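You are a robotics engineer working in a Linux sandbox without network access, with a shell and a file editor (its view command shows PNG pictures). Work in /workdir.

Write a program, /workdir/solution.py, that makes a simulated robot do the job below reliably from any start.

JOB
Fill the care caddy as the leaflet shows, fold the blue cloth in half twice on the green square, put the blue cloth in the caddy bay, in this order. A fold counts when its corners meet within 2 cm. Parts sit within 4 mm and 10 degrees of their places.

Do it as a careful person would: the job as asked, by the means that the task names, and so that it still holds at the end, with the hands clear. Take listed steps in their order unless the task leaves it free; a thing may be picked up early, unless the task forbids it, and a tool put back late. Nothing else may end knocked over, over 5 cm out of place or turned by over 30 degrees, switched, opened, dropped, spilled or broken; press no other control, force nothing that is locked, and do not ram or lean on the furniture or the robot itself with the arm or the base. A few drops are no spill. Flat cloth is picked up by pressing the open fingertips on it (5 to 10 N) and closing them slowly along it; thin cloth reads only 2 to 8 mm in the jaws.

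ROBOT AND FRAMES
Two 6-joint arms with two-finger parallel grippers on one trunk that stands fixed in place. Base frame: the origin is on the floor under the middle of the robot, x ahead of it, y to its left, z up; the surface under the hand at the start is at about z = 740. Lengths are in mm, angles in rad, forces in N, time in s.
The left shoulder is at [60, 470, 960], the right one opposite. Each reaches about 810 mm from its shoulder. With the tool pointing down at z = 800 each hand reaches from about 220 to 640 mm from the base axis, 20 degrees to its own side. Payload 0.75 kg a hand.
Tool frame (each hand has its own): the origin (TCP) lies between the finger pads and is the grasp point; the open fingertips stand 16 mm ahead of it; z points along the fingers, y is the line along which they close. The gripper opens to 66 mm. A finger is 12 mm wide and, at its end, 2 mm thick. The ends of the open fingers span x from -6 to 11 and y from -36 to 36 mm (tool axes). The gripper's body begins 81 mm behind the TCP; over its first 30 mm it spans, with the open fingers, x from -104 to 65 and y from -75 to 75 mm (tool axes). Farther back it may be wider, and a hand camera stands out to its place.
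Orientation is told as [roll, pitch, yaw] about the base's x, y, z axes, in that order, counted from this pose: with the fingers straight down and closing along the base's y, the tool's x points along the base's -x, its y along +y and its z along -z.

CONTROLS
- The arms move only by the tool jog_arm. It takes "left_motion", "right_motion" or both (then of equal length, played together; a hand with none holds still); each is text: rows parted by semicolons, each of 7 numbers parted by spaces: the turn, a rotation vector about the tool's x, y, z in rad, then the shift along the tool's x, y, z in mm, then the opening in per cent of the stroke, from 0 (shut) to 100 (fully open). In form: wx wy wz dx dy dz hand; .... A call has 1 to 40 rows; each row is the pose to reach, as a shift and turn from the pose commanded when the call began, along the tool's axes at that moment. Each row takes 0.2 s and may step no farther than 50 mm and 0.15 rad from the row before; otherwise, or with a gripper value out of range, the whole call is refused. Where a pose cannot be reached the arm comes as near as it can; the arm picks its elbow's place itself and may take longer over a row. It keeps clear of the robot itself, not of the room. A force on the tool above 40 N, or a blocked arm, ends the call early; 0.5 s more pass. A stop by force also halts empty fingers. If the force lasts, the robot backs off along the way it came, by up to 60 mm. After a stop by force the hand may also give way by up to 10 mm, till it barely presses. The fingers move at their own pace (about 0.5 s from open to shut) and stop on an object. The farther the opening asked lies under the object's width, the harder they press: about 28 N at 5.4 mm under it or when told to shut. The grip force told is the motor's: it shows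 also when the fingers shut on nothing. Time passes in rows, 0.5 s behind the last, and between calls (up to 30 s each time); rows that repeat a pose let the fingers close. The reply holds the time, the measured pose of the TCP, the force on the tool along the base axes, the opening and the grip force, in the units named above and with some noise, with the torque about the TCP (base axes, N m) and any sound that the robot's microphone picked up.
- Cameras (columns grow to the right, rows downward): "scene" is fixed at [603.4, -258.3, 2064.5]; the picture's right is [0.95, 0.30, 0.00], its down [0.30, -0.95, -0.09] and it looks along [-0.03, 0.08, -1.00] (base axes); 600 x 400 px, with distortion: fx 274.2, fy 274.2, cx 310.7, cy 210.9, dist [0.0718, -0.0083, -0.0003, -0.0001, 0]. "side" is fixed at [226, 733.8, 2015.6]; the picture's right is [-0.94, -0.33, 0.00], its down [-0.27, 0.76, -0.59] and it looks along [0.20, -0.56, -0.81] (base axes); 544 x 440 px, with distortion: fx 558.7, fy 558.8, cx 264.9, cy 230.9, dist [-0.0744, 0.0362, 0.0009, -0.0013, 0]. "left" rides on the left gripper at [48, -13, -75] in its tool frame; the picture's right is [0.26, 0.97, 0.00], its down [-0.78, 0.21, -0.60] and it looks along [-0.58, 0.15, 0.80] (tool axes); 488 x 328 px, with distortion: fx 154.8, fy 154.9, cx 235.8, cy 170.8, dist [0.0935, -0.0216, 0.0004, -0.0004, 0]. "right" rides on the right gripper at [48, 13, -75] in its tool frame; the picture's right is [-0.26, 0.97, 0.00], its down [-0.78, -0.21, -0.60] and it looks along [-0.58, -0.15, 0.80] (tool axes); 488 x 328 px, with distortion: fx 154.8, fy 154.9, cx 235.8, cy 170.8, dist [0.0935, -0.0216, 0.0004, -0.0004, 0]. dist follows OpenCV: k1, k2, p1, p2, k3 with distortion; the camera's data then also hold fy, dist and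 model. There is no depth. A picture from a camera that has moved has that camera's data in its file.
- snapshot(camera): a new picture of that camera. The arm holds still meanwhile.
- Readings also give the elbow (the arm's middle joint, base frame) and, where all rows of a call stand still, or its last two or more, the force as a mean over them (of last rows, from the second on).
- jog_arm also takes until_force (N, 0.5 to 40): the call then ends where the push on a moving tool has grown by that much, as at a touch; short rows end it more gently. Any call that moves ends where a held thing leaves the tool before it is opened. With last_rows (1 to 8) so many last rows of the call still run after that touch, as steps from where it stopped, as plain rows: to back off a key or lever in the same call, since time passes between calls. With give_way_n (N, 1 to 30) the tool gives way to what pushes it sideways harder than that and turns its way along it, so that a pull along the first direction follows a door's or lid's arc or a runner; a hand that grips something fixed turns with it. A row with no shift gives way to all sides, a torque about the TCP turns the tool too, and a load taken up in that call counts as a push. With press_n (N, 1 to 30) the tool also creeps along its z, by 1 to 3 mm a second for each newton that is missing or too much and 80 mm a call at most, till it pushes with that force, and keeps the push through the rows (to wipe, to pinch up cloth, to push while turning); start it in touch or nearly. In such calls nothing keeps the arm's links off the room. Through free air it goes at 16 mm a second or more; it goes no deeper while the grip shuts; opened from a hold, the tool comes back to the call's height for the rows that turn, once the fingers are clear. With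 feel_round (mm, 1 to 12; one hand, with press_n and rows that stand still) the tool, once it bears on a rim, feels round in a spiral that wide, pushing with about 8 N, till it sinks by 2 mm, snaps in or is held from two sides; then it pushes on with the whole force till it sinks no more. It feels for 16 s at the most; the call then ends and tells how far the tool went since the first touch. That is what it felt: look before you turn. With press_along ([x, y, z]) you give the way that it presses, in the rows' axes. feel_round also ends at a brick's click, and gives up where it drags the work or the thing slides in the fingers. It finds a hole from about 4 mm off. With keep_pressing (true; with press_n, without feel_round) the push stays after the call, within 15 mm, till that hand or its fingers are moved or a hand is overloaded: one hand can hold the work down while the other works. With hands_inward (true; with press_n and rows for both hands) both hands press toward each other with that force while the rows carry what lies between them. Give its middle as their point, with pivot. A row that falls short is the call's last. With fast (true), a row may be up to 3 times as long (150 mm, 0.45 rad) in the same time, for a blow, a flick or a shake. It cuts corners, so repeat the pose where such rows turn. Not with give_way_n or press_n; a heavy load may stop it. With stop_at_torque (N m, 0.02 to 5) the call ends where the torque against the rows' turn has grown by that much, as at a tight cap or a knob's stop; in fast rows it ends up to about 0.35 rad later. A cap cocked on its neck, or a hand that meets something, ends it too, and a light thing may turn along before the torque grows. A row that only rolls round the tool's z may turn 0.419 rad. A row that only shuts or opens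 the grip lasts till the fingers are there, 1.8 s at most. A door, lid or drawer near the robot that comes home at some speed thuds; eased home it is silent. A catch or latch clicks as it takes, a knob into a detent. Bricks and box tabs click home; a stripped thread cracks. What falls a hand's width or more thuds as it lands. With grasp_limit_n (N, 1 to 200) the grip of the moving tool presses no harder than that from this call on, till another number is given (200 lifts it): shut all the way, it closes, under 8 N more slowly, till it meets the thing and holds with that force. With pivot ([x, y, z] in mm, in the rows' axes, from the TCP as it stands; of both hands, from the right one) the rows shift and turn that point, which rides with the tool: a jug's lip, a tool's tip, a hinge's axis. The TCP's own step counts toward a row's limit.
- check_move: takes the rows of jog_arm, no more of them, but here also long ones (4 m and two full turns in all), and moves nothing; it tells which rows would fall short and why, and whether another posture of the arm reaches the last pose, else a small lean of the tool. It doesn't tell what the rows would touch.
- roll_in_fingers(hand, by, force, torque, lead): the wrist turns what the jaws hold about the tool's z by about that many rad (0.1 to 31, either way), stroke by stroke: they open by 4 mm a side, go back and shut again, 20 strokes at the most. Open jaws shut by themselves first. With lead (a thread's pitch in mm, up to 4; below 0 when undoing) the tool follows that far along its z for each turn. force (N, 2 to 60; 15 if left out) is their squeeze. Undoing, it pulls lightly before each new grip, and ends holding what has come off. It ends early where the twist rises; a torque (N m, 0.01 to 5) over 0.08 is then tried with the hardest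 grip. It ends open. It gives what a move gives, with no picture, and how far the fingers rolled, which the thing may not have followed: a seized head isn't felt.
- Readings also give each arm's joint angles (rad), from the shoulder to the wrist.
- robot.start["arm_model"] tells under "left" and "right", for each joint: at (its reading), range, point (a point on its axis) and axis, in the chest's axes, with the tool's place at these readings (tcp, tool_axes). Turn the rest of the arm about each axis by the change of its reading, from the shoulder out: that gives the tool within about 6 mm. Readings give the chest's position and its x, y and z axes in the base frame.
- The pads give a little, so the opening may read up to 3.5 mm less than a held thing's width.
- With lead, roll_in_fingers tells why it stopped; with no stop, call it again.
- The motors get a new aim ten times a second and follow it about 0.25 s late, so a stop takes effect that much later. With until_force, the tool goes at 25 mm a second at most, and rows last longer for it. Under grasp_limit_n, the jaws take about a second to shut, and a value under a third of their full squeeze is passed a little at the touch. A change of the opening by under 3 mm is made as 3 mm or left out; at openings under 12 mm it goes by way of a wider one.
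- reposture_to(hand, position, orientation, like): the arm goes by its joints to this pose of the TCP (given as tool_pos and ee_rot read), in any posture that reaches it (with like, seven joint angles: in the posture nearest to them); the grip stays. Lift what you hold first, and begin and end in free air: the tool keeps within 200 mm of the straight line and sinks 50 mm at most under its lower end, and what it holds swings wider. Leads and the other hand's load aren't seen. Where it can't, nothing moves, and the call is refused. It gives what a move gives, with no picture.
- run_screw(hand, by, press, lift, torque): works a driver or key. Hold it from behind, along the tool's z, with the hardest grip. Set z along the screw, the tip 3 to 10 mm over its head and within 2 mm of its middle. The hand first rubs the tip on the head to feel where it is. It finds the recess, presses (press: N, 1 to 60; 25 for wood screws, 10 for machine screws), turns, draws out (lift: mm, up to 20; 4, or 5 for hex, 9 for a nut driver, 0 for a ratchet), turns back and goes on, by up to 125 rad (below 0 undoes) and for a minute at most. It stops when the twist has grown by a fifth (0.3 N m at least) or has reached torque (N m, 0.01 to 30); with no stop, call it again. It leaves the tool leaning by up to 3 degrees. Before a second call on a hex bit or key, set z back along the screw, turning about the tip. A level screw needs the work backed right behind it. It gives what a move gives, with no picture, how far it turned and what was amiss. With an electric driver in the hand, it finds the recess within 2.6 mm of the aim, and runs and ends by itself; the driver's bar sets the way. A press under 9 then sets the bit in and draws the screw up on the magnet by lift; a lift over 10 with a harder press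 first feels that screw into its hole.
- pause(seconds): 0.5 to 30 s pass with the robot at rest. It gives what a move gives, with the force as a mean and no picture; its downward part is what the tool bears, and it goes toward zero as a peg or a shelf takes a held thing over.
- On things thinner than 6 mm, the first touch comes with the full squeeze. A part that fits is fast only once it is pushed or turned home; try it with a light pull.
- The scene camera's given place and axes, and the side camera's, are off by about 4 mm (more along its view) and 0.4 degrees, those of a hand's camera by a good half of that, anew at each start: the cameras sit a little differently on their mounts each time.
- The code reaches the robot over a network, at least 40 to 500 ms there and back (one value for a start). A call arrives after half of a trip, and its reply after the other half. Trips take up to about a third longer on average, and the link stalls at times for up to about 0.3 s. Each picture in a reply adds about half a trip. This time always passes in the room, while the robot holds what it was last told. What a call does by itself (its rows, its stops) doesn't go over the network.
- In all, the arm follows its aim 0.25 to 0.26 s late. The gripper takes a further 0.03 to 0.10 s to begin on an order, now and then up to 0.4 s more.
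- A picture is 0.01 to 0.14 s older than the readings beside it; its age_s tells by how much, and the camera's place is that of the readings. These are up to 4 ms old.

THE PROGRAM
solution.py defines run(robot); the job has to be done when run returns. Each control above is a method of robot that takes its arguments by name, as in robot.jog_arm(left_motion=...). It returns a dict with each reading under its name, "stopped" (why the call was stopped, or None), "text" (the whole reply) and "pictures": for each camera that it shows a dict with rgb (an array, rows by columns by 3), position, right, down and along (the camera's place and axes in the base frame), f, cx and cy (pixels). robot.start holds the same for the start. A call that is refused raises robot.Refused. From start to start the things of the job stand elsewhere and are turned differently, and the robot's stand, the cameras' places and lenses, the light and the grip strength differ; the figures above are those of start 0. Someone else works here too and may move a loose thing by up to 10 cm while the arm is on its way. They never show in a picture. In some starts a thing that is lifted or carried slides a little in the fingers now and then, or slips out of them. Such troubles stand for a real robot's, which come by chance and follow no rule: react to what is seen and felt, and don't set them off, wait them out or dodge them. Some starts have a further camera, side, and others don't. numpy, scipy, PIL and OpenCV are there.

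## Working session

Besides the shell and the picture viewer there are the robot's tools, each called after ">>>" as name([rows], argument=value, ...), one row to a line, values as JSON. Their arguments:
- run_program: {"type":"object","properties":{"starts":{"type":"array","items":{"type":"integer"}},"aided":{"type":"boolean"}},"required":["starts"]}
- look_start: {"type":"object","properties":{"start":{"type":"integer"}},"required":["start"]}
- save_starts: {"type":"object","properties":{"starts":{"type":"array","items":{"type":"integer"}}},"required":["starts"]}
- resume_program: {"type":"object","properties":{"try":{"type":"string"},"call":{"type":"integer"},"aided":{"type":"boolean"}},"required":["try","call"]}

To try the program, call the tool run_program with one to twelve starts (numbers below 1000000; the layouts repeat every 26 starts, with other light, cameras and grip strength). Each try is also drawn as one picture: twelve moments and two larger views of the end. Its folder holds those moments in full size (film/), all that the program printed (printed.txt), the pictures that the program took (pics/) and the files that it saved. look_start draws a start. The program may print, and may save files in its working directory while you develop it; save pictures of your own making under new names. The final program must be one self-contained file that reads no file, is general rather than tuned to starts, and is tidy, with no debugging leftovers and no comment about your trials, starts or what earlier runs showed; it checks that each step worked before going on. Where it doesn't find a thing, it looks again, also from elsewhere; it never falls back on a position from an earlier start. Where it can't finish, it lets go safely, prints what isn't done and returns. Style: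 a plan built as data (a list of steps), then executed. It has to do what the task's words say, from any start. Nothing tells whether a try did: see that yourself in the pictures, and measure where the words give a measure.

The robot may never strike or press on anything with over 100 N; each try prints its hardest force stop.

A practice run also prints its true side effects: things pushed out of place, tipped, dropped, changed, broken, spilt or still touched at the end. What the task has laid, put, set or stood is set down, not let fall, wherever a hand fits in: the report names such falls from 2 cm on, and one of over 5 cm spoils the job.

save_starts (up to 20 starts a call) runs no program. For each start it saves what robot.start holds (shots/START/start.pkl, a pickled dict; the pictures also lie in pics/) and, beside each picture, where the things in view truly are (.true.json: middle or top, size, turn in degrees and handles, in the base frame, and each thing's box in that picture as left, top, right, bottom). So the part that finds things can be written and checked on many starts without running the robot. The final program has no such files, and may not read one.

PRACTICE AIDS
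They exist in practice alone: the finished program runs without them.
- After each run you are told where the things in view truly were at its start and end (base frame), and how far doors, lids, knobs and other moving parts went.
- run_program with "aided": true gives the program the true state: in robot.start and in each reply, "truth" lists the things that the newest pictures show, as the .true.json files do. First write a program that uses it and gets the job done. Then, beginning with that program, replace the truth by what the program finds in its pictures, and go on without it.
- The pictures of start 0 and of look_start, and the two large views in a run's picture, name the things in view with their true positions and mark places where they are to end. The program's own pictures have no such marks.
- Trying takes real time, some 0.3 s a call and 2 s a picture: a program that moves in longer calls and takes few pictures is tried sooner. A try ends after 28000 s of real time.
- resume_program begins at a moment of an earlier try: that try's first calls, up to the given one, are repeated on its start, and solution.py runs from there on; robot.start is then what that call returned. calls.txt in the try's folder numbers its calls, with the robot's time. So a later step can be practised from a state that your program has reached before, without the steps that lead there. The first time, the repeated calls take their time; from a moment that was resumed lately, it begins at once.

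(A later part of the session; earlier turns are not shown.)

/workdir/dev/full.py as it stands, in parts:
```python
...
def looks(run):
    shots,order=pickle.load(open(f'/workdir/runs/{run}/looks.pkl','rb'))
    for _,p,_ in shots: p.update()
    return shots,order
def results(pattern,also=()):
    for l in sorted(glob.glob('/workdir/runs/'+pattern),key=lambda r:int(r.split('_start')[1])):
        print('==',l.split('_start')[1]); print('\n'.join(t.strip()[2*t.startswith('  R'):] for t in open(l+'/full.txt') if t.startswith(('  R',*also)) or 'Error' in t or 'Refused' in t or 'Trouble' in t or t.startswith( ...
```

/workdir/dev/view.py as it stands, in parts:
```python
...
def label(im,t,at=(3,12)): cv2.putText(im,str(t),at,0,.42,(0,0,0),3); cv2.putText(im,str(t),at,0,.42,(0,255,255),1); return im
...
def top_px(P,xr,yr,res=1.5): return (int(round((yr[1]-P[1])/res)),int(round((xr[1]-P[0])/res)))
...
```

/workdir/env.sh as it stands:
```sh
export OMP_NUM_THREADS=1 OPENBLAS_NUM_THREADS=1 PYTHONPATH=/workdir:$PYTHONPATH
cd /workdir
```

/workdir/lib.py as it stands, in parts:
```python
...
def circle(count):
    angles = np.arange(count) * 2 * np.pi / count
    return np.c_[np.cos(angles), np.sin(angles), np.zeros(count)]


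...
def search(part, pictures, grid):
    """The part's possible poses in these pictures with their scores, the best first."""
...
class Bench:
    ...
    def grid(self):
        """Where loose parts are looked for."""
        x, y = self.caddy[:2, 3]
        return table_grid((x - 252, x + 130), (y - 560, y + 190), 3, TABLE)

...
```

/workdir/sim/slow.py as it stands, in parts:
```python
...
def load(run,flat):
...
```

>>> run_program(starts=[156,158,159,160,162,163,165,167,168,169,170,175], aided=true)

```text
start 156: the program ran to its end; ended at 793 s after 418 calls; force stops 0; side effects: none; picture: runs/104_start156/film.png
truly, at the start (base frame, mm): grease tub middle [353.0, 278.0, 764.0], turned -93.0 degrees; oil bottle middle [391.0, -51.0, 786.0], turned -162.0 degrees; red nozzle brush middle [297.0, -61.0, 793.0], turned -71.0 degrees; yellow nozzle brush middle [362.0, -158.0, 795.0], turned -90.0 degrees; purple nozzle brush middle [375.0, 31.0, 793.0], turned -76.0 degrees; grease tub lid middle [324.0, 187.0, 746.0], turned 103.0 degrees; oil bottle cap middle [316.0, -163.0, 749.0], turned -60.0 degrees; blue cloth middle [496.0, -157.0, 741.0], its own corners [[338.0, -28.0, 741.0], [365.0, -307.0, 741.0], [647.0, -282.0, 741.0], [617.0, -3.0, 743.0]], 100% lying open; green square top [577.0, -515.0, 740.0], turned 90.0 degrees; caddy bay top [512.0, 100.0, 744.0], turned 90.0 degrees; care caddy middle [512.0, 155.0, 750.0], turned -90.0 degrees
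truly, at the end (base frame, mm): grease tub middle [558.0, 273.0, 768.0], turned -94.0 degrees; oil bottle middle [469.0, 272.0, 789.0], turned 65.0 degrees; red nozzle brush middle [574.0, 216.0, 797.0], turned -71.0 degrees; yellow nozzle brush middle [513.0, 216.0, 797.0], turned 77.0 degrees; purple nozzle brush middle [453.0, 216.0, 797.0], turned -101.0 degrees; grease tub lid middle [558.0, 273.0, 791.0], turned 114.0 degrees; oil bottle cap middle [469.0, 272.0, 827.0], turned -88.0 degrees; blue cloth middle [499.0, 93.0, 750.0], its own corners [[419.0, 49.0, 764.0], [433.0, 34.0, 745.0], [437.0, 38.0, 747.0], [432.0, 40.0, 759.0]], 27% lying open; green square top [577.0, -515.0, 740.0], turned 90.0 degrees; caddy bay top [513.0, 100.0, 744.0], turned 90.0 degrees; seal tin middle [472.0, 717.0, 750.0], turned -78.0 degrees; care caddy middle [513.0, 155.0, 750.0], turned -90.0 degrees; fuse carton middle [562.0, 713.0, 750.0], turned -96.0 degrees
done: find the caddy and the green square
done: put the grease tub in its pocket
done: press the lid on the tub
done: put the oil bottle in its pocket
done: press the cap on the bottle
done: put the red brush in the red ring
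done: put the yellow brush in the yellow ring
done: put the purple brush in the purple ring
done: fold the cloth in half on the green square
done: fold the cloth in half again
done: put the cloth in the bay

start 158: the program ran to its end; ended at 611 s after 340 calls; force stops 0; side effects: none; picture: runs/104_start158/film.png
truly, at the start (base frame, mm): grease tub middle [373.0, 237.0, 764.0], turned 151.0 degrees; oil bottle middle [304.0, 66.0, 785.0], turned 139.0 degrees; red nozzle brush middle [290.0, -78.0, 793.0], turned -102.0 degrees; yellow nozzle brush middle [313.0, -134.0, 793.0], turned -98.0 degrees; purple nozzle brush middle [417.0, -84.0, 795.0], turned -79.0 degrees; grease tub lid middle [318.0, 147.0, 746.0], turned -174.0 degrees; oil bottle cap middle [352.0, 51.0, 749.0], turned -167.0 degrees; blue cloth middle [545.0, -183.0, 741.0], its own corners [[396.0, -41.0, 741.0], [402.0, -319.0, 741.0], [685.0, -320.0, 741.0], [678.0, -40.0, 743.0]], 100% lying open; green square top [577.0, -565.0, 740.0], turned 90.0 degrees; caddy bay top [512.0, 50.0, 744.0], turned 90.0 degrees; care caddy middle [512.0, 105.0, 750.0], turned -90.0 degrees
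truly, at the end (base frame, mm): grease tub middle [557.0, 221.0, 768.0], turned 141.0 degrees; oil bottle middle [468.0, 219.0, 789.0], turned 140.0 degrees; red nozzle brush middle [573.0, 165.0, 797.0], turned -54.0 degrees; yellow nozzle brush middle [515.0, 164.0, 797.0], turned -13.0 degrees; purple nozzle brush middle [455.0, 163.0, 797.0], turned 5.0 degrees; grease tub lid middle [557.0, 221.0, 791.0], turned -136.0 degrees; oil bottle cap middle [468.0, 219.0, 827.0], turned 70.0 degrees; blue cloth middle [391.0, -494.0, 748.0], its own corners [[293.0, -407.0, 741.0], [344.0, -590.0, 741.0], [345.0, -585.0, 743.0], [355.0, -567.0, 757.0]], 35% lying open; green square top [577.0, -565.0, 740.0], turned 90.0 degrees; caddy bay top [516.0, 48.0, 744.0], turned 91.0 degrees; seal tin middle [472.0, 667.0, 750.0], turned -78.0 degrees; fuse carton middle [562.0, 663.0, 750.0], turned -96.0 degrees; white spares box right front ear middle [480.0, 770.0, 741.0], turned to -0.0 degrees (shut 90.0, open 0.0); care caddy middle [515.0, 103.0, 750.0], turned -89.0 degrees; filter cartridge middle [652.0, 668.0, 750.0], turned -90.0 degrees
truly, parts that move: white spares box right front ear turns from 90 (shut) to 0 (open) degrees: -0 at the start, -0 to -0 on the way, -0 at the end
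done: find the caddy and the green square
done: put the grease tub in its pocket
done: press the lid on the tub
done: put the oil bottle in its pocket
done: press the cap on the bottle
done: put the red brush in the red ring
RETRY yellow [ 1.5 -1.  15.1]
done: put the yellow brush in the yellow ring
done: put the purple brush in the purple ring
done: fold the cloth in half on the green square
Stopped, since the second fold did not come out square. Not done: fold the cloth in half again; put the cloth in the bay

start 159: the program ran to its end; ended at 882 s after 578 calls; force stops 0; side effects: none; picture: runs/104_start159/film.png
truly, at the start (base frame, mm): grease tub middle [311.0, 142.0, 764.0], turned -124.0 degrees; oil bottle middle [391.0, -232.0, 785.0], turned 50.0 degrees; red nozzle brush middle [348.0, -130.0, 793.0], turned -111.0 degrees; yellow nozzle brush middle [337.0, -313.0, 793.0], turned -102.0 degrees; purple nozzle brush middle [382.0, -90.0, 793.0], turned -91.0 degrees; grease tub lid middle [307.0, 19.0, 746.0], turned 144.0 degrees; blue cloth middle [551.0, -256.0, 745.0], its own corners [[380.0, -168.0, 741.0], [443.0, -418.0, 741.0], [718.0, -354.0, 741.0], [635.0, -87.0, 744.0]], 99% lying open; green square top [577.0, -665.0, 740.0], turned 90.0 degrees; caddy bay top [512.0, -50.0, 744.0], turned 90.0 degrees; care caddy middle [512.0, 5.0, 750.0], turned -90.0 degrees; caddy leaflet middle [818.0, -150.0, 873.0], turned -75.0 degrees
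truly, at the end (base frame, mm): grease tub middle [560.0, 119.0, 768.0], turned -111.0 degrees; oil bottle middle [471.0, 119.0, 789.0], turned 116.0 degrees; red nozzle brush middle [576.0, 63.0, 797.0], turned -134.0 degrees; yellow nozzle brush middle [516.0, 63.0, 797.0], turned -28.0 degrees; purple nozzle brush middle [456.0, 63.0, 797.0], turned -54.0 degrees; grease tub lid middle [560.0, 119.0, 791.0], turned 168.0 degrees; oil bottle cap middle [471.0, 119.0, 827.0], turned -133.0 degrees; blue cloth middle [505.0, -47.0, 749.0], its own corners [[436.0, -103.0, 753.0], [439.0, -105.0, 745.0], [441.0, -104.0, 747.0], [443.0, -111.0, 761.0]], 26% lying open; green square top [577.0, -665.0, 740.0], turned 90.0 degrees; caddy bay top [516.0, -53.0, 744.0], turned 90.0 degrees
truly, parts that move: white spares box right front ear turns from 90 (shut) to 0 (open) degrees: -0 at the start, -0 to -0 on the way, -0 at the end; white spares box right side turns from 90 (shut) to 0 (open) degrees: -0 at the start, -0 to -0 on the way, -0 at the end; white spares box inner wall turns from 90 (shut) to 0 (open) degrees: -0 at the start, -0 to -0 on the way, -0 at the end; white spares box wall top turns from 90 (shut) to 0 (open) degrees: -0 at the start, -0 to -0 on the way, -0 at the end; white spares box front wall turns from 90 (shut) to 0 (open) degrees: -0 at the start, -0 to -0 on the way, -0 at the end
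done: find the caddy and the green square
done: put the grease tub in its pocket
done: press the lid on the tub
done: put the oil bottle in its pocket
done: press the cap on the bottle
done: put the red brush in the red ring
RETRY yellow [ 0.6 -1.7 15.6]
done: put the yellow brush in the yellow ring
RETRY purple [ 1.3 -0.6 15.1]
done: put the purple brush in the purple ring
done: fold the cloth in half on the green square
done: fold the cloth in half again
done: put the cloth in the bay

start 160: the program ran to its end; ended at 765 s after 342 calls; force stops 0; side effects: none; picture: runs/104_start160/film.png
truly, at the start (base frame, mm): grease tub middle [367.0, 28.0, 764.0], turned -104.0 degrees; oil bottle middle [392.0, -140.0, 786.0], turned 179.0 degrees; red nozzle brush middle [344.0, -177.0, 793.0], turned -105.0 degrees; yellow nozzle brush middle [366.0, -239.0, 750.0], turned -28.0 degrees; purple nozzle brush middle [425.0, -86.0, 793.0], turned -86.0 degrees; grease tub lid middle [307.0, 176.0, 746.0], turned 113.0 degrees; oil bottle cap middle [300.0, -16.0, 749.0], turned 131.0 degrees; blue cloth middle [523.0, -220.0, 741.0], its own corners [[343.0, -123.0, 741.0], [422.0, -391.0, 741.0], [694.0, -316.0, 741.0], [613.0, -47.0, 743.0]], 100% lying open; green square top [577.0, -565.0, 740.0], turned 90.0 degrees; caddy bay top [512.0, 50.0, 744.0], turned 90.0 degrees; care caddy middle [512.0, 105.0, 750.0], turned -90.0 degrees
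truly, at the end (base frame, mm): grease tub middle [475.0, 97.0, 766.0], turned -89.0 degrees; oil bottle middle [392.0, -140.0, 786.0], turned 179.0 degrees; red nozzle brush middle [344.0, -177.0, 793.0], turned -105.0 degrees; yellow nozzle brush middle [366.0, -239.0, 750.0], turned -28.0 degrees; purple nozzle brush middle [425.0, -86.0, 793.0], turned -86.0 degrees; grease tub lid middle [307.0, 176.0, 746.0], turned 113.0 degrees; oil bottle cap middle [300.0, -16.0, 749.0], turned 131.0 degrees; blue cloth middle [523.0, -220.0, 741.0], its own corners [[343.0, -123.0, 741.0], [422.0, -391.0, 741.0], [694.0, -316.0, 741.0], [613.0, -47.0, 743.0]], 100% lying open; green square top [577.0, -565.0, 740.0], turned 90.0 degrees; caddy bay top [512.0, 50.0, 744.0], turned 90.0 degrees; seal tin middle [472.0, 667.0, 750.0], turned -78.0 degrees; fuse carton middle [562.0, 663.0, 750.0], turned -96.0 degrees; care caddy middle [512.0, 105.0, 750.0], turned -90.0 degrees; filter cartridge middle [652.0, 668.0, 750.0], turned -90.0 degrees
truly, parts that move: white spares box right front ear turns from 90 (shut) to 0 (open) degrees: -0 at the start, -0 to -0 on the way, -0 at the end
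done: find the caddy and the green square
looking again, since the left arm was stopped: stopped in row 6 (left hand): the held thing left the tool; the commanded pose is now the measured one
looking again, since the left arm was stopped: stopped in row 7 (left hand): the held thing left the tool; the commanded pose is now the measured one
looking again, since the tub is not where it was
looking again, since the tub is not where it was
looking again, since the tub is not where it was
looking again, since there is no way to take hold of the tub
looking again, since there is no way to take hold of the tub
looking again, since the tub is not where it was
looking again, since the tub is not where it was
Stopped, since the tub could not be brought to its place. Not done: put the grease tub in its pocket; press the lid on the tub; put the oil bottle in its pocket; press the cap on the bottle; put the red brush in the red ring; put the yellow brush in the yellow ring; put the purple brush in the purple ring; fold the cloth in half on the green square; fold the cloth in half again; put the cloth in the bay

start 162: the program ran to its end; ended at 633 s after 391 calls; force stops 1, the hardest at 40 N; side effects: none; picture: runs/104_start162/film.png
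truly, at the start (base frame, mm): grease tub middle [408.0, 188.0, 764.0], turned 80.0 degrees; oil bottle middle [362.0, -4.0, 785.0], turned -60.0 degrees; red nozzle brush middle [419.0, -105.0, 793.0], turned -71.0 degrees; yellow nozzle brush middle [472.0, -296.0, 794.0], turned -117.0 degrees; purple nozzle brush middle [435.0, -13.0, 793.0], turned -76.0 degrees; grease tub lid middle [394.0, 106.0, 746.0], turned 2.0 degrees; oil bottle cap middle [393.0, -175.0, 749.0], turned 119.0 degrees; blue cloth middle [567.0, -298.0, 741.0], its own corners [[461.0, -121.0, 741.0], [394.0, -394.0, 741.0], [667.0, -466.0, 741.0], [733.0, -193.0, 743.0]], 100% lying open; green square top [627.0, -615.0, 740.0], turned 90.0 degrees; caddy bay top [562.0, 0.0, 744.0], turned 90.0 degrees; care caddy middle [562.0, 55.0, 750.0], turned -90.0 degrees
truly, at the end (base frame, mm): grease tub middle [610.0, 170.0, 768.0], turned 92.0 degrees; oil bottle middle [520.0, 171.0, 789.0], turned -62.0 degrees; red nozzle brush middle [625.0, 115.0, 797.0], turned -72.0 degrees; yellow nozzle brush middle [565.0, 115.0, 797.0], turned 27.0 degrees; purple nozzle brush middle [505.0, 115.0, 797.0], turned -40.0 degrees; grease tub lid middle [610.0, 170.0, 791.0], turned 25.0 degrees; oil bottle cap middle [520.0, 171.0, 827.0], turned -131.0 degrees; blue cloth middle [491.0, -482.0, 741.0], its own corners [[341.0, -340.0, 741.0], [350.0, -621.0, 741.0], [631.0, -618.0, 741.0], [623.0, -337.0, 743.0]], 100% lying open; green square top [627.0, -615.0, 740.0], turned 90.0 degrees; caddy bay top [564.0, -1.0, 744.0], turned 90.0 degrees; seal tin middle [522.0, 617.0, 750.0], turned -78.0 degrees; fuse carton middle [612.0, 613.0, 750.0], turned -96.0 degrees; white spares box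 right front ear middle [530.0, 720.0, 741.0], turned to -0.0 degrees (shut 90.0, open 0.0)
truly, parts that move: white spares box right front ear turns from 90 (shut) to 0 (open) degrees: -0 at the start, -0 to -0 on the way, -0 at the end
done: find the caddy and the green square
done: put the grease tub in its pocket
done: press the lid on the tub
done: put the oil bottle in its pocket
done: press the cap on the bottle
done: put the red brush in the red ring
done: put the yellow brush in the yellow ring
done: put the purple brush in the purple ring
Stopped, since the right arm was stopped: stopped in row 23 (right hand): the force on the tool passed its limit at 40 N (the readings are from after the stop); the commanded pose is now the measured one. Not done: fold the cloth in half on the green square; fold the cloth in half again; put the cloth in the bay

start 163: the program ran to its end; ended at 925 s after 454 calls; force stops 0; side effects: ck bottle on the floor; picture: runs/104_start163/film.png
truly, at the start (base frame, mm): grease tub middle [356.0, 228.0, 764.0], turned 39.0 degrees; oil bottle middle [407.0, 61.0, 785.0], turned 23.0 degrees; red nozzle brush middle [393.0, -102.0, 793.0], turned -92.0 degrees; yellow nozzle brush middle [428.0, -225.0, 793.0], turned -94.0 degrees; purple nozzle brush middle [388.0, -36.0, 793.0], turned -79.0 degrees; grease tub lid middle [385.0, 130.0, 746.0], turned -162.0 degrees; oil bottle cap middle [409.0, -152.0, 749.0], turned 113.0 degrees; blue cloth middle [618.0, -195.0, 741.0], its own corners [[468.0, -53.0, 741.0], [476.0, -334.0, 741.0], [759.0, -331.0, 741.0], [752.0, -50.0, 743.0]], 100% lying open; green square top [627.0, -565.0, 740.0], turned 90.0 degrees; caddy bay top [562.0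, 50.0, 744.0], turned 90.0 degrees; care caddy middle [562.0, 105.0, 750.0], turned -90.0 degrees
truly, at the end (base frame, mm): grease tub middle [608.0, 223.0, 768.0], turned -154.0 degrees; oil bottle middle [414.0, 443.0, 16.0], turned 67.0 degrees; red nozzle brush middle [393.0, -102.0, 793.0], turned -92.0 degrees; yellow nozzle brush middle [359.0, 155.0, 793.0], turned -143.0 degrees; purple nozzle brush middle [388.0, -36.0, 793.0], turned -79.0 degrees; grease tub lid middle [608.0, 223.0, 791.0], turned -138.0 degrees; oil bottle cap middle [409.0, -152.0, 749.0], turned 113.0 degrees; blue cloth middle [490.0, -496.0, 741.0], its own corners [[340.0, -354.0, 741.0], [347.0, -635.0, 741.0], [630.0, -633.0, 741.0], [624.0, -353.0, 743.0]], 100% lying open; green square top [627.0, -565.0, 740.0], turned 90.0 degrees; caddy bay top [563.0, 50.0, 744.0], turned 90.0 degrees; seal tin middle [522.0, 668.0, 750.0], turned -78.0 degrees; fuse carton middle [612.0, 663.0, 750.0], turned -96.0 degrees; white spares box right front ear middle [529.0, 771.0, 741.0], turned to -0.0 degrees (shut 90.0, open 0.0)
truly, parts that move: white spares box right front ear turns from 90 (shut) to 0 (open) degrees: -0 at the start, -0 to -0 on the way, -0 at the end
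done: find the caddy and the green square
looking again, since the left arm was stopped: stopped in row 6 (left hand): the held thing left the tool; the commanded pose is now the measured one
done: put the grease tub in its pocket
done: press the lid on the tub
looking again, since the left arm was stopped: stopped in row 6 (left hand): the held thing left the tool; the commanded pose is now the measured one
looking again, since the bottle is not to be seen
looking again, since the bottle is not to be seen
looking again, since the bottle is not to be seen
looking again, since the bottle is not to be seen
looking again, since the bottle is not to be seen
looking again, since the bottle is not to be seen
looking again, since the bottle is not to be seen
Stopped, since the bottle could not be brought to its place. Not done: put the oil bottle in its pocket; press the cap on the bottle; put the red brush in the red ring; put the yellow brush in the yellow ring; put the purple brush in the purple ring; fold the cloth in half on the green square; fold the cloth in half again; put the cloth in the bay

start 165: the program ran to its end; ended at 848 s after 493 calls; force stops 0; side effects: none; picture: runs/104_start165/film.png
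truly, at the start (base frame, mm): grease tub middle [312.0, 259.0, 764.0], turned -50.0 degrees; oil bottle middle [269.0, 112.0, 785.0], turned -45.0 degrees; red nozzle brush middle [304.0, -50.0, 793.0], turned -119.0 degrees; yellow nozzle brush middle [265.0, -113.0, 793.0], turned -56.0 degrees; purple nozzle brush middle [351.0, -39.0, 793.0], turned -117.0 degrees; grease tub lid middle [274.0, 176.0, 746.0], turned 5.0 degrees; blue cloth middle [510.0, -174.0, 742.0], its own corners [[320.0, -106.0, 741.0], [429.0, -355.0, 741.0], [691.0, -248.0, 741.0], [579.0, 10.0, 743.0]], 100% lying open; green square top [527.0, -515.0, 740.0], turned 90.0 degrees; caddy bay top [462.0, 100.0, 744.0], turned 90.0 degrees; care caddy middle [462.0, 155.0, 750.0], turned -90.0 degrees
truly, at the end (base frame, mm): grease tub middle [507.0, 273.0, 768.0], turned -54.0 degrees; oil bottle middle [417.0, 272.0, 789.0], turned -21.0 degrees; red nozzle brush middle [522.0, 217.0, 797.0], turned 178.0 degrees; yellow nozzle brush middle [463.0, 216.0, 797.0], turned 60.0 degrees; purple nozzle brush middle [403.0, 216.0, 797.0], turned -69.0 degrees; grease tub lid middle [507.0, 273.0, 791.0], turned -27.0 degrees; oil bottle cap middle [417.0, 272.0, 827.0], turned -139.0 degrees; blue cloth middle [455.0, 91.0, 749.0], its own corners [[393.0, 34.0, 749.0], [425.0, 19.0, 745.0], [399.0, 19.0, 745.0], [389.0, 26.0, 758.0]], 30% lying open; green square top [527.0, -515.0, 740.0], turned 90.0 degrees; caddy bay top [462.0, 100.0, 744.0], turned 90.0 degrees; seal tin middle [422.0, 717.0, 750.0], turned -78.0 degrees; care caddy middle [462.0, 155.0, 750.0], turned -90.0 degrees
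truly, parts that move: white spares box right front ear turns from 90 (shut) to 0 (open) degrees: -0 at the start, -0 to -0 on the way, -0 at the end
done: find the caddy and the green square
done: put the grease tub in its pocket
looking again, since the lid is not where it was
done: press the lid on the tub
done: put the oil bottle in its pocket
looking again, since the cap lies the other way round
done: press the cap on the bottle
done: put the red brush in the red ring
done: put the yellow brush in the yellow ring
done: put the purple brush in the purple ring
done: fold the cloth in half on the green square
done: fold the cloth in half again
done: put the cloth in the bay

start 167: the program ran to its end; ended at 975 s after 436 calls; force stops 0; side effects: none; picture: runs/104_start167/film.png
truly, at the start (base frame, mm): grease tub middle [301.0, 229.0, 764.0], turned 153.0 degrees; oil bottle middle [307.0, 70.0, 785.0], turned 179.0 degrees; red nozzle brush middle [299.0, -140.0, 793.0], turned -115.0 degrees; yellow nozzle brush middle [387.0, -105.0, 793.0], turned -91.0 degrees; purple nozzle brush middle [330.0, 19.0, 793.0], turned -101.0 degrees; grease tub lid middle [352.0, 128.0, 746.0], turned 87.0 degrees; oil bottle cap middle [418.0, -185.0, 749.0], turned 88.0 degrees; blue cloth middle [542.0, -143.0, 745.0], its own corners [[389.0, -11.0, 752.0], [405.0, -281.0, 741.0], [689.0, -272.0, 741.0], [661.0, 8.0, 743.0]], 100% lying open; green square top [577.0, -565.0, 740.0], turned 90.0 degrees; caddy bay top [512.0, 50.0, 744.0], turned 90.0 degrees; care caddy middle [512.0, 105.0, 750.0], turned -90.0 degrees
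truly, at the end (base frame, mm): grease tub middle [558.0, 222.0, 768.0], turned 177.0 degrees; oil bottle middle [469.0, 222.0, 789.0], turned -158.0 degrees; red nozzle brush middle [299.0, -140.0, 793.0], turned -115.0 degrees; yellow nozzle brush middle [300.0, 196.0, 793.0], turned -174.0 degrees; purple nozzle brush middle [330.0, 19.0, 793.0], turned -101.0 degrees; grease tub lid middle [558.0, 222.0, 791.0], turned -165.0 degrees; oil bottle cap middle [398.0, -346.0, 749.0], turned 79.0 degrees; blue cloth middle [487.0, -467.0, 742.0], its own corners [[352.0, -319.0, 741.0], [341.0, -601.0, 741.0], [624.0, -607.0, 741.0], [622.0, -325.0, 743.0]], 100% lying open; green square top [577.0, -565.0, 740.0], turned 90.0 degrees; caddy bay top [512.0, 50.0, 744.0], turned 90.0 degrees; seal tin middle [472.0, 667.0, 750.0], turned -78.0 degrees; care caddy middle [512.0, 105.0, 750.0], turned -90.0 degrees
truly, parts that move: white spares box right front ear turns from 90 (shut) to 0 (open) degrees: -0 at the start, -0 to -0 on the way, -0 at the end
done: find the caddy and the green square
looking again, since the tub is not where it was
done: put the grease tub in its pocket
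done: press the lid on the tub
RETRY bottle [ 2.1 -1.7 16.8]
done: put the oil bottle in its pocket
looking again, since the cap is not to be seen
looking again, since the cap is not to be seen
looking again, since the cap is not to be seen
looking again, since the cap is not to be seen
looking again, since the cap is not to be seen
looking again, since the cap is not to be seen
looking again, since the cap is not to be seen
looking again, since the cap is not to be seen
Stopped, since the cap could not be brought to its place. Not done: press the cap on the bottle; put the red brush in the red ring; put the yellow brush in the yellow ring; put the purple brush in the purple ring; fold the cloth in half on the green square; fold the cloth in half again; put the cloth in the bay

start 168: the program ran to its end; ended at 724 s after 453 calls; force stops 0; side effects: none; picture: runs/104_start168/film.png
truly, at the start (base frame, mm): grease tub middle [298.0, 169.0, 764.0], turned -73.0 degrees; oil bottle middle [391.0, -270.0, 785.0], turned 157.0 degrees; red nozzle brush middle [343.0, -78.0, 793.0], turned -88.0 degrees; yellow nozzle brush middle [323.0, -185.0, 793.0], turned -106.0 degrees; purple nozzle brush middle [387.0, -172.0, 793.0], turned -119.0 degrees; grease tub lid middle [355.0, -19.0, 746.0], turned -107.0 degrees; oil bottle cap middle [380.0, 77.0, 749.0], turned 75.0 degrees; blue cloth middle [563.0, -228.0, 742.0], its own corners [[436.0, -85.0, 779.0], [402.0, -344.0, 741.0], [683.0, -383.0, 741.0], [714.0, -105.0, 750.0]], 100% lying open; green square top [577.0, -615.0, 740.0], turned 90.0 degrees; caddy bay top [512.0, 0.0, 744.0], turned 90.0 degrees; care caddy middle [512.0, 55.0, 750.0], turned -90.0 degrees
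truly, at the end (base frame, mm): grease tub middle [566.0, 172.0, 768.0], turned -62.0 degrees; oil bottle middle [478.0, 172.0, 789.0], turned -167.0 degrees; red nozzle brush middle [583.0, 115.0, 797.0], turned -77.0 degrees; yellow nozzle brush middle [522.0, 117.0, 797.0], turned -23.0 degrees; purple nozzle brush middle [462.0, 115.0, 797.0], turned -142.0 degrees; grease tub lid middle [566.0, 172.0, 791.0], turned -71.0 degrees; oil bottle cap middle [478.0, 172.0, 827.0], turned 94.0 degrees; blue cloth middle [509.0, -8.0, 749.0], its own corners [[437.0, -70.0, 753.0], [451.0, -76.0, 745.0], [453.0, -69.0, 747.0], [454.0, -78.0, 757.0]], 28% lying open; green square top [577.0, -615.0, 740.0], turned 90.0 degrees; caddy bay top [521.0, -1.0, 744.0], turned 90.0 degrees; seal tin middle [472.0, 618.0, 750.0], turned -78.0 degrees; fuse carton middle [562.0, 613.0, 750.0], turned -96.0 degrees; filter cartridge middle [652.0, 618.0, 750.0], turned -90.0 degrees
truly, parts that move: white spares box right front ear turns from 90 (shut) to 0 (open) degrees: -0 at the start, -0 to -0 on the way, -0 at the end; white spares box inner wall turns from 90 (shut) to 0 (open) degrees: -0 at the start, -0 to -0 on the way, -0 at the end; white spares box right side turns from 90 (shut) to 0 (open) degrees: -0 at the start, -0 to -0 on the way, -0 at the end
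done: find the caddy and the green square
done: put the grease tub in its pocket
done: press the lid on the tub
done: put the oil bottle in its pocket
done: press the cap on the bottle
done: put the red brush in the red ring
RETRY yellow [ 2.  -1.2 18.4]
RETRY yellow [ 1.7 -2.2 17.1]
RETRY yellow [ 1.4 -0.4 17.9]
RETRY yellow [ 0.9 -2.2 17.1]
FELT [ 0.7 -0.3  2.5] [-4.7  6.8  1.5]
done: put the yellow brush in the yellow ring
done: put the purple brush in the purple ring
done: fold the cloth in half on the green square
done: fold the cloth in half again
Stopped, since the cloth does not lie in the middle of the bay. Not done: put the cloth in the bay

start 169: the program ran to its end; ended at 1276 s after 636 calls; force stops 0; side effects: none; picture: runs/104_start169/film.png
truly, at the start (base frame, mm): grease tub middle [315.0, 212.0, 764.0], turned -161.0 degrees; oil bottle middle [301.0, 35.0, 785.0], turned 87.0 degrees; red nozzle brush middle [331.0, -121.0, 793.0], turned -121.0 degrees; yellow nozzle brush middle [335.0, -197.0, 793.0], turned -91.0 degrees; purple nozzle brush middle [381.0, -122.0, 793.0], turned -105.0 degrees; grease tub lid middle [337.0, 100.0, 746.0], turned -36.0 degrees; oil bottle cap middle [377.0, -175.0, 749.0], turned 80.0 degrees; blue cloth middle [534.0, -192.0, 742.0], its own corners [[431.0, -31.0, 781.0], [358.0, -285.0, 741.0], [630.0, -362.0, 741.0], [702.0, -91.0, 743.0]], 100% lying open; green square top [577.0, -565.0, 740.0], turned 90.0 degrees; caddy bay top [512.0, 50.0, 744.0], turned 90.0 degrees; care caddy middle [512.0, 105.0, 750.0], turned -90.0 degrees
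truly, at the end (base frame, mm): grease tub middle [558.0, 222.0, 768.0], turned -142.0 degrees; oil bottle middle [468.0, 222.0, 789.0], turned 140.0 degrees; red nozzle brush middle [571.0, 166.0, 797.0], turned -122.0 degrees; yellow nozzle brush middle [512.0, 166.0, 797.0], turned -52.0 degrees; purple nozzle brush middle [453.0, 166.0, 797.0], turned 170.0 degrees; grease tub lid middle [558.0, 222.0, 791.0], turned 36.0 degrees; oil bottle cap middle [468.0, 222.0, 827.0], turned 50.0 degrees; blue cloth middle [504.0, 41.0, 749.0], its own corners [[444.0, -16.0, 751.0], [436.0, -17.0, 745.0], [436.0, -20.0, 746.0], [436.0, -9.0, 758.0]], 29% lying open; green square top [577.0, -565.0, 740.0], turned 90.0 degrees; caddy bay top [512.0, 50.0, 744.0], turned 90.0 degrees; seal tin middle [472.0, 668.0, 750.0], turned -78.0 degrees; fuse carton middle [562.0, 663.0, 750.0], turned -96.0 degrees; filter cartridge middle [652.0, 668.0, 750.0], turned -90.0 degrees
truly, parts that move: white spares box right front ear turns from 90 (shut) to 0 (open) degrees: -0 at the start, -0 to -0 on the way, -0 at the end
done: find the caddy and the green square
looking again, since the tub is not where it was
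looking again, since the left arm was stopped: stopped in row 7 (left hand): the held thing left the tool; the commanded pose is now the measured one
looking again, since the tub is not where it was
looking again, since the tub is not where it was
RETRY tub [ 2.1 -2.  18.3]
done: put the grease tub in its pocket
done: press the lid on the tub
looking again, since the left arm was stopped: stopped in row 6 (left hand): the held thing left the tool; the commanded pose is now the measured one
done: put the oil bottle in its pocket
looking again, since the purple is not where it was
looking again, since the cap lies the other way round
done: press the cap on the bottle
done: put the red brush in the red ring
done: put the yellow brush in the yellow ring
done: put the purple brush in the purple ring
done: fold the cloth in half on the green square
done: fold the cloth in half again
done: put the cloth in the bay

start 170: the program ran to its end; ended at 780 s after 440 calls; force stops 0; side effects: none; picture: runs/104_start170/film.png
truly, at the start (base frame, mm): grease tub middle [378.0, 234.0, 764.0], turned -88.0 degrees; oil bottle middle [323.0, -193.0, 785.0], turned -84.0 degrees; red nozzle brush middle [394.0, -155.0, 795.0], turned -86.0 degrees; yellow nozzle brush middle [437.0, -97.0, 795.0], turned -72.0 degrees; purple nozzle brush middle [316.0, -11.0, 793.0], turned -89.0 degrees; grease tub lid middle [351.0, 139.0, 746.0], turned -178.0 degrees; oil bottle cap middle [289.0, 151.0, 749.0], turned 123.0 degrees; blue cloth middle [511.0, -194.0, 741.0], its own corners [[347.0, -72.0, 741.0], [389.0, -349.0, 741.0], [668.0, -312.0, 741.0], [627.0, -37.0, 746.0]], 100% lying open; green square top [577.0, -565.0, 740.0], turned 90.0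 degrees; caddy bay top [512.0, 50.0, 744.0], turned 90.0 degrees; care caddy middle [512.0, 105.0, 750.0], turned -90.0 degrees
truly, at the end (base frame, mm): grease tub middle [562.0, 219.0, 768.0], turned -112.0 degrees; oil bottle middle [472.0, 219.0, 789.0], turned 22.0 degrees; red nozzle brush middle [577.0, 163.0, 797.0], turned -62.0 degrees; yellow nozzle brush middle [518.0, 164.0, 797.0], turned 0.0 degrees; purple nozzle brush middle [457.0, 164.0, 797.0], turned -111.0 degrees; grease tub lid middle [562.0, 219.0, 791.0], turned 169.0 degrees; oil bottle cap middle [472.0, 219.0, 827.0], turned 68.0 degrees; blue cloth middle [506.0, 49.0, 750.0], its own corners [[449.0, -27.0, 755.0], [456.0, -16.0, 745.0], [458.0, -18.0, 746.0], [446.0, -25.0, 755.0]], 27% lying open; green square top [577.0, -565.0, 740.0], turned 90.0 degrees; caddy bay top [517.0, 48.0, 744.0], turned 90.0 degrees; seal tin middle [472.0, 667.0, 750.0], turned -78.0 degrees; fuse carton middle [562.0, 663.0, 750.0], turned -96.0 degrees; white spares box right front ear middle [480.0, 770.0, 741.0], turned to -0.0 degrees (shut 90.0, open 0.0); filter cartridge middle [652.0, 668.0, 750.0], turned -90.0 degrees; care caddy middle [517.0, 103.0, 750.0], turned -90.0 degrees
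truly, parts that move: white spares box right front ear turns from 90 (shut) to 0 (open) degrees: -0 at the start, -0 to -0 on the way, -0 at the end
done: find the caddy and the green square
done: put the grease tub in its pocket
done: press the lid on the tub
done: put the oil bottle in its pocket
done: press the cap on the bottle
done: put the red brush in the red ring
RETRY yellow [ 2.2 -2.1 17.3]
done: put the yellow brush in the yellow ring
done: put the purple brush in the purple ring
done: fold the cloth in half on the green square
done: fold the cloth in half again
done: put the cloth in the bay

start 175: the program ran to its end; ended at 847 s after 451 calls; force stops 0; side effects: none; picture: runs/104_start175/film.png
truly, at the start (base frame, mm): grease tub middle [412.0, 183.0, 764.0], turned -90.0 degrees; oil bottle middle [428.0, -117.0, 785.0], turned -178.0 degrees; red nozzle brush middle [384.0, -165.0, 793.0], turned -93.0 degrees; yellow nozzle brush middle [333.0, -296.0, 793.0], turned -54.0 degrees; purple nozzle brush middle [458.0, -160.0, 793.0], turned -97.0 degrees; grease tub lid middle [377.0, -12.0, 746.0], turned -131.0 degrees; oil bottle cap middle [388.0, -297.0, 749.0], turned -44.0 degrees; blue cloth middle [571.0, -282.0, 741.0], its own corners [[485.0, -97.0, 741.0], [387.0, -354.0, 741.0], [649.0, -461.0, 741.0], [748.0, -199.0, 743.0]], 100% lying open; green square top [627.0, -615.0, 740.0], turned 90.0 degrees; caddy bay top [562.0, 0.0, 744.0], turned 90.0 degrees; care caddy middle [562.0, 55.0, 750.0], turned -90.0 degrees
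truly, at the end (base frame, mm): grease tub middle [611.0, 168.0, 768.0], turned -101.0 degrees; oil bottle middle [522.0, 169.0, 789.0], turned 158.0 degrees; red nozzle brush middle [625.0, 112.0, 797.0], turned -21.0 degrees; yellow nozzle brush middle [567.0, 113.0, 797.0], turned 18.0 degrees; purple nozzle brush middle [506.0, 113.0, 797.0], turned -97.0 degrees; grease tub lid middle [611.0, 168.0, 791.0], turned -107.0 degrees; oil bottle cap middle [522.0, 169.0, 827.0], turned -34.0 degrees; blue cloth middle [393.0, -532.0, 749.0], its own corners [[299.0, -446.0, 741.0], [341.0, -629.0, 741.0], [342.0, -616.0, 743.0], [357.0, -605.0, 759.0]], 35% lying open; green square top [627.0, -615.0, 740.0], turned 90.0 degrees; caddy bay top [565.0, -3.0, 744.0], turned 90.0 degrees; seal tin middle [522.0, 618.0, 750.0], turned -78.0 degrees; fuse carton middle [612.0, 613.0, 750.0], turned -96.0 degrees; white spares box right front ear middle [530.0, 721.0, 741.0], turned to -0.0 degrees (shut 90.0, open 0.0)
truly, parts that move: white spares box right side turns from 90 (shut) to 0 (open) degrees: -0 at the start, -0 to -0 on the way, -0 at the end; white spares box right front ear turns from 90 (shut) to 0 (open) degrees: -0 at the start, -0 to -0 on the way, -0 at the end
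done: find the caddy and the green square
done: put the grease tub in its pocket
done: press the lid on the tub
RETRY bottle [ 0.5 -1.  15. ]
done: put the oil bottle in its pocket
done: press the cap on the bottle
done: put the red brush in the red ring
done: put the yellow brush in the yellow ring
done: put the purple brush in the purple ring
done: fold the cloth in half on the green square
Stopped, since the second fold did not come out square. Not done: fold the cloth in half again; put the cloth in the bay
```

```bash
cd /workdir; . ./env.sh; python - <<'EOF'
from dev.full import *
results('104_*',also=('   shove','   pinch'))
EOF
```

```text
== 156
open 0.79 err [[10,-1],[2,3],[1,-1],[1,-1]] top 3.0
open 0.83 err [[9,-2],[2,3],[1,-1],[2,-1]] top 3.0
pinch width 1.6
strip true A [16,2] B [3,3] seen [14,2] [5,2] err [[-1,1],[2,0],[0,1],[0,1]] DC 281 top 17 [133,134,135,134,133,111,86] yaw 1
pinch width 3.0
stack spread 6/14 DCAB [[-3,6,11],[-1,0,1],[-2,0,15],[1,0,3]] top 50 open 0.28 from bay [-126,-632]
pinch width 3.6
stack spread 22/23 DCAB [[-16,16,1],[-2,-2,3],[-10,4,18],[2,2,8]] top 51 open 0.24 from bay [-56,-31]
shove left 3 [48.4 29.8  0. ] 17.619349076280002
stack spread 25/32 DCAB [[-15,14,30],[-2,-2,5],[9,8,30],[2,2,7]] top 47 open 0.27 from bay [-14,-16]
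shove left 3 [12.5 11.3  0. ] 13.015955521592499
stack spread 21/28 DCAB [[-16,13,24],[-2,-2,5],[-3,4,19],[2,2,7]] top 33 open 0.27 from bay [-12,-6]
== 158
open 0.75 err [[15,-1],[1,3],[0,-1],[-2,-6]] top 8.0
open 0.25 err [[16,-5],[1,0],[1,-1],[0,-11]] top 6.0
pinch width 1.7
strip true A [16,14] B [2,4] seen [5,10] [4,3] err [[2,4],[4,2],[14,2],[2,3]] DC 274 top 24 [124,128,132,138,143,119,87] yaw 10
pinch width 1.9
stack spread 190/190 DCAB [[-52,180,1],[0,-2,1],[10,20,17],[0,2,3]] top 45 open 0.35 from bay [-115,-563]
Stopped, since the second fold did not come out square. Not done: fold the cloth in half again; put the cloth in the bay
== 159
open 0.58 err [[1,0],[0,1],[20,10],[-2,3]] top 28.0
open 0.58 err [[1,0],[1,1],[20,10],[-1,3]] top 28.0
open 0.58 err [[1,0],[0,1],[20,10],[-2,3]] top 28.0
open 0.71 err [[10,-5],[3,-1],[-1,-1],[2,1]] top 6.0
open 0.76 err [[10,-6],[2,0],[0,-2],[0,1]] top 6.0
pinch width 2.1
strip true A [12,3] B [1,3] seen [8,1] [2,1] err [[-1,-1],[0,-4],[3,-2],[-1,-1]] DC 277 top 18 [137,141,141,140,140,142,138] yaw -2
pinch width 2.5
stack spread 6/16 DCAB [[-2,0,8],[0,-1,1],[0,-5,17],[0,1,3]] top 26 open 0.28 from bay [-110,-545]
pinch width 7.3
stack spread 9/17 DCAB [[-2,2,14],[-1,0,5],[4,-6,21],[1,0,7]] top 32 open 0.27 from bay [-5,9]
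shove right 15 [11.3 -9.3  0. ] 8.629151904176737
stack spread 11/18 DCAB [[-4,2,13],[-1,0,5],[3,-6,21],[1,0,7]] top 32 open 0.26 from bay [2,1]
== 160
looking again, since the left arm was stopped: stopped in row 6 (left hand): the held thing left the tool; the commanded pose is now the measured one
looking again, since the left arm was stopped: stopped in row 7 (left hand): the held thing left the tool; the commanded pose is now the measured one
looking again, since the tub is not where it was
looking again, since the tub is not where it was
looking again, since the tub is not where it was
looking again, since there is no way to take hold of the tub
looking again, since there is no way to take hold of the tub
looking again, since the tub is not where it was
looking again, since the tub is not where it was
Stopped, since the tub could not be brought to its place. Not done: put the grease tub in its pocket; press the lid on the tub; put the oil bottle in its pocket; press the cap on the bottle; put the red brush in the red ring; put the yellow brush in the yellow ring; put the purple brush in the purple ring; fold the cloth in half on the green square; fold the cloth in half again; put the cloth in the bay
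== 162
open 0.50 err [[14,-5],[6,6],[15,-8],[4,-1]] top 3.0
open 0.72 err [[16,3],[1,8],[17,0],[-1,0]] top 4.0
Stopped, since the right arm was stopped: stopped in row 23 (right hand): the force on the tool passed its limit at 40 N (the readings are from after the stop); the commanded pose is now the measured one. Not done: fold the cloth in half on the green square; fold the cloth in half again; put the cloth in the bay
== 163
looking again, since the left arm was stopped: stopped in row 6 (left hand): the held thing left the tool; the commanded pose is now the measured one
looking again, since the left arm was stopped: stopped in row 6 (left hand): the held thing left the tool; the commanded pose is now the measured one
open 0.00 err [[7,-6],[2,2],[3,2],[0,1]] top 3.0
open 0.75 err [[8,-5],[2,0],[-1,2],[1,0]] top 3.0
open 0.76 err [[8,-5],[3,1],[-1,2],[1,0]] top 3.0
open 0.77 err [[8,-6],[2,1],[7,-3],[2,-1]] top 3.0
open 0.75 err [[11,-4],[0,2],[12,-2],[-4,-2]] top 3.0
looking again, since the bottle is not to be seen
looking again, since the bottle is not to be seen
looking again, since the bottle is not to be seen
looking again, since the bottle is not to be seen
looking again, since the bottle is not to be seen
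looking again, since the bottle is not to be seen
looking again, since the bottle is not to be seen
Stopped, since the bottle could not be brought to its place. Not done: put the oil bottle in its pocket; press the cap on the bottle; put the red brush in the red ring; put the yellow brush in the yellow ring; put the purple brush in the purple ring; fold the cloth in half on the green square; fold the cloth in half again; put the cloth in the bay
== 165
looking again, since the lid is not where it was
open 0.69 err [[12,3],[2,4],[5,-1],[4,-2]] top 21.0
open 0.83 err [[13,4],[3,5],[5,-2],[4,0]] top 21.0
open 0.89 err [[11,-2],[1,3],[3,-1],[1,-7]] top 3.0
looking again, since the cap lies the other way round
open 0.58 err [[10,-2],[2,3],[3,-1],[3,-6]] top 3.0
pinch width 1.8
strip true A [-1,-6] B [-32,12] seen [3,-4] [-30,13] err [[3,-1],[2,3],[-1,1],[0,2]] DC 281 top 18 [133,126,126,128,130,128,106] yaw 1
fix B [14. 24. 18.]
pinch width 2.4
strip true A [-5,-1] B [-20,15] seen [-7,1] [-7,1] err [[3,-1],[1,6],[5,1],[-12,18]] DC 275 top 18 [0,129,126,124,125,126,111] yaw 2
pinch width 3.3
stack spread 45/47 DCAB [[-14,15,4],[12,-7,1],[-26,18,14],[-12,7,1]] top 26 open 0.31 from bay [-75,-628]
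pinch width 3.9
stack spread 40/43 DCAB [[-24,10,34],[14,2,29],[-26,9,45],[-14,-2,30]] top 47 open 0.28 from bay [-36,-41]
shove left 0 [30.3 39.1  0. ] -13.261415633004134
stack spread 37/39 DCAB [[-19,15,9],[13,0,5],[-23,7,18],[-13,0,5]] top 32 open 0.3 from bay [-9,-10]
== 167
looking again, since the tub is not where it was
open 0.52 err [[19,8],[5,2],[6,0],[3,1]] top 24.0
open 0.31 err [[6,0],[5,2],[6,0],[3,1]] top 24.0
open 0.41 err [[3,-5],[5,2],[6,1],[3,1]] top 24.0
open 0.08 err [[7,-1],[2,5],[3,-1],[5,-3]] top 25.0
looking again, since the cap is not to be seen
looking again, since the cap is not to be seen
looking again, since the cap is not to be seen
looking again, since the cap is not to be seen
looking again, since the cap is not to be seen
looking again, since the cap is not to be seen
looking again, since the cap is not to be seen
looking again, since the cap is not to be seen
Stopped, since the cap could not be brought to its place. Not done: press the cap on the bottle; put the red brush in the red ring; put the yellow brush in the yellow ring; put the purple brush in the purple ring; fold the cloth in half on the green square; fold the cloth in half again; put the cloth in the bay
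== 168
open 0.25 err [[6,17],[2,2],[10,-2],[0,1]] top 39.0
open 0.75 err [[10,-4],[1,2],[11,-1],[3,1]] top 3.0
pinch width 1.9
strip true A [17,12] B [1,12] seen [3,11] [1,12] err [[2,0],[2,1],[16,2],[2,1]] DC 282 top 20 [124,129,136,145,149,144,151] yaw 13
pinch width 3.5
stack spread 11/17 DCAB [[-9,2,14],[0,-4,1],[1,0,14],[0,4,3]] top 26 open 0.28 from bay [-107,-529]
pinch width 6.4
stack spread 19/19 DCAB [[-15,2,13],[-1,-4,5],[2,-6,17],[1,4,7]] top 33 open 0.28 from bay [-8,-7]
Stopped, since the cloth does not lie in the middle of the bay. Not done: put the cloth in the bay
== 169
looking again, since the tub is not where it was
looking again, since the left arm was stopped: stopped in row 7 (left hand): the held thing left the tool; the commanded pose is now the measured one
looking again, since the tub is not where it was
looking again, since the tub is not where it was
looking again, since the left arm was stopped: stopped in row 6 (left hand): the held thing left the tool; the commanded pose is now the measured one
looking again, since the purple is not where it was
looking again, since the cap lies the other way round
open 0.65 err [[13,20],[5,5],[16,-13],[4,-1]] top 42.0
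open 0.74 err [[13,-1],[2,4],[5,-3],[0,0]] top 3.0
pinch width 2.4
strip true A [4,9] B [-2,-5] seen [5,9] [2,1] err [[3,0],[2,3],[3,1],[-2,-3]] DC 282 top 26 [143,129,126,124,129,133,132] yaw -2
pinch width 2.4
stack spread 12/16 DCAB [[10,4,12],[0,3,1],[4,8,14],[0,-3,3]] top 30 open 0.28 from bay [-120,-571]
pinch width 3.7
stack spread 13/15 DCAB [[7,-2,33],[0,2,30],[10,6,39],[0,-2,33]] top 41 open 0.26 from bay [-33,-19]
shove left 15 [27.7 15.5  0. ] 11.55973548513694
stack spread 10/16 DCAB [[8,2,11],[0,2,5],[0,8,18],[0,-2,6]] top 30 open 0.29 from bay [-14,-10]
shove left 12 [10.3  5.5  0. ] 4.434720226347878
stack spread 10/16 DCAB [[8,2,11],[0,2,5],[0,8,18],[0,-2,6]] top 30 open 0.29 from bay [-14,-10]
shove left 12 [10.2  5.3  0. ] 4.65940589529319
stack spread 11/16 DCAB [[8,2,11],[0,2,5],[0,10,18],[0,-2,6]] top 28 open 0.29 from bay [-13,-9]
== 170
open 0.82 err [[9,-3],[1,3],[5,0],[0,2]] top 5.0
open 0.81 err [[8,-3],[0,2],[1,-3],[1,1]] top 3.0
pinch width 2.2
strip true A [4,7] B [0,-7] seen [4,8] [1,2] err [[0,-1],[2,3],[0,0],[3,-6]] DC 279 top 18 [142,139,139,138,136,141,139] yaw 4
pinch width 2.9
stack spread 16/21 DCAB [[-4,-12,11],[0,2,1],[-10,-10,14],[0,-2,2]] top 56 open 0.28 from bay [-115,-598]
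pinch width 6.0
stack spread 9/30 DCAB [[-4,-7,34],[0,1,5],[-8,-5,34],[0,-1,6]] top 51 open 0.26 from bay [-16,-30]
shove left 12 [18.2 24.6  0. ] -7.128658051232421
stack spread 9/29 DCAB [[-4,-6,33],[-1,1,5],[-7,-4,32],[1,-1,6]] top 37 open 0.27 from bay [-20,-21]
shove left 12 [21. 25.  0.] -0.3396832892695443
stack spread 11/22 DCAB [[-7,-5,25],[-1,1,5],[-10,-3,24],[1,-1,6]] top 38 open 0.27 from bay [-18,-25]
shove left 15 [13.8 24.1  0. ] -2.2488357970515125
stack spread 14/17 DCAB [[-8,-10,15],[-1,1,5],[-11,-8,15],[1,-1,6]] top 33 open 0.27 from bay [-9,-7]
== 175
open 0.58 err [[5,-7],[2,-2],[6,-11],[0,-1]] top 6.0
open 0.83 err [[8,-8],[1,-1],[-3,-3],[7,0]] top 4.0
pinch width 1.6
strip true A [17,16] B [3,13] seen [5,12] [4,11] err [[1,2],[0,-3],[14,0],[-2,-1]] DC 281 top 26 [125,130,131,138,142,101,66] yaw 7
pinch width 1.9
stack spread 188/188 DCAB [[-42,176,1],[0,-6,1],[16,18,19],[0,6,3]] top 47 open 0.35 from bay [-164,-546]
Stopped, since the second fold did not come out square. Not done: fold the cloth in half again; put the cloth in the bay
```

```bash
cd /workdir; . ./env.sh; cat /tmp/v1.py; cat > /tmp/v2.py <<'EOF'
from dev.full import *
import sys
ims=[]
for run in sys.argv[1:]:
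    shots,order=looks(run); txt=open(f'/workdir/runs/{run}/full.txt').read()
    import re
    n=int(re.search(r'== checkpoint (\d+) one',txt).group(1))
    ck=pickle.load(open(f'/workdir/runs/{run}/ck_{n:04d}.pkl','rb')); b=ck[1][0]; off=(b.square[:3,3]-ck[2]['green square']['top'])*[1,1,0]
    sel=[s for s in shots if s[0]<=n][-3:]
    for k,(m,p,t) in enumerate(sel):
        c=(np.array(t['own_corners'])+off)[order]
        if k==0: xr,yr,res=(c[:2,0].mean()-100,c[:2,0].mean()+220),(c[:,1].mean()-190,c[:,1].mean()+190),1.0
        else: q=c[k-1]; xr,yr,res=(q[0]-40,q[0]+88),(q[1]-76,q[1]+76),0.4
        im=top(p,xr,yr,res,TABLE+2,230)
        for P,col in zip(c,[(0,0,255),(0,0,255),(0,255,255),(0,255,255)]): cv2.circle(im,top_px(P,xr,yr,res),3,col,1)
        for P,col in zip(np.vstack([b.cloth.lower,b.cloth.upper]),[(0,0,255),(0,0,255),(0,255,255),(0,255,255)]): cv2.drawMarker(im,top_px(P,xr,yr,res),col,1,7,1)
        ims.append(label(im,f'{run} {m}'))
grid(ims,3)
EOF
python /tmp/v2.py 104_start158 104_start168 104_start175 104_start165
```

```text
from dev.full import *
import sys
shots,order=looks(sys.argv[1]); ims=[]
for n,p,t in shots:
    if int(sys.argv[2])<=n<=int(sys.argv[3]):
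        im=np.ascontiguousarray(p.raw[...,::-1])
        for q in t['own_corners']: cv2.circle(im,tuple(p.pixels(np.array(q)).round().astype(int)),3,(0,0,255),1)
        ims.append(label(np.ascontiguousarray(im[::-1,::-1]),str(n)))
grid(ims,3)
```

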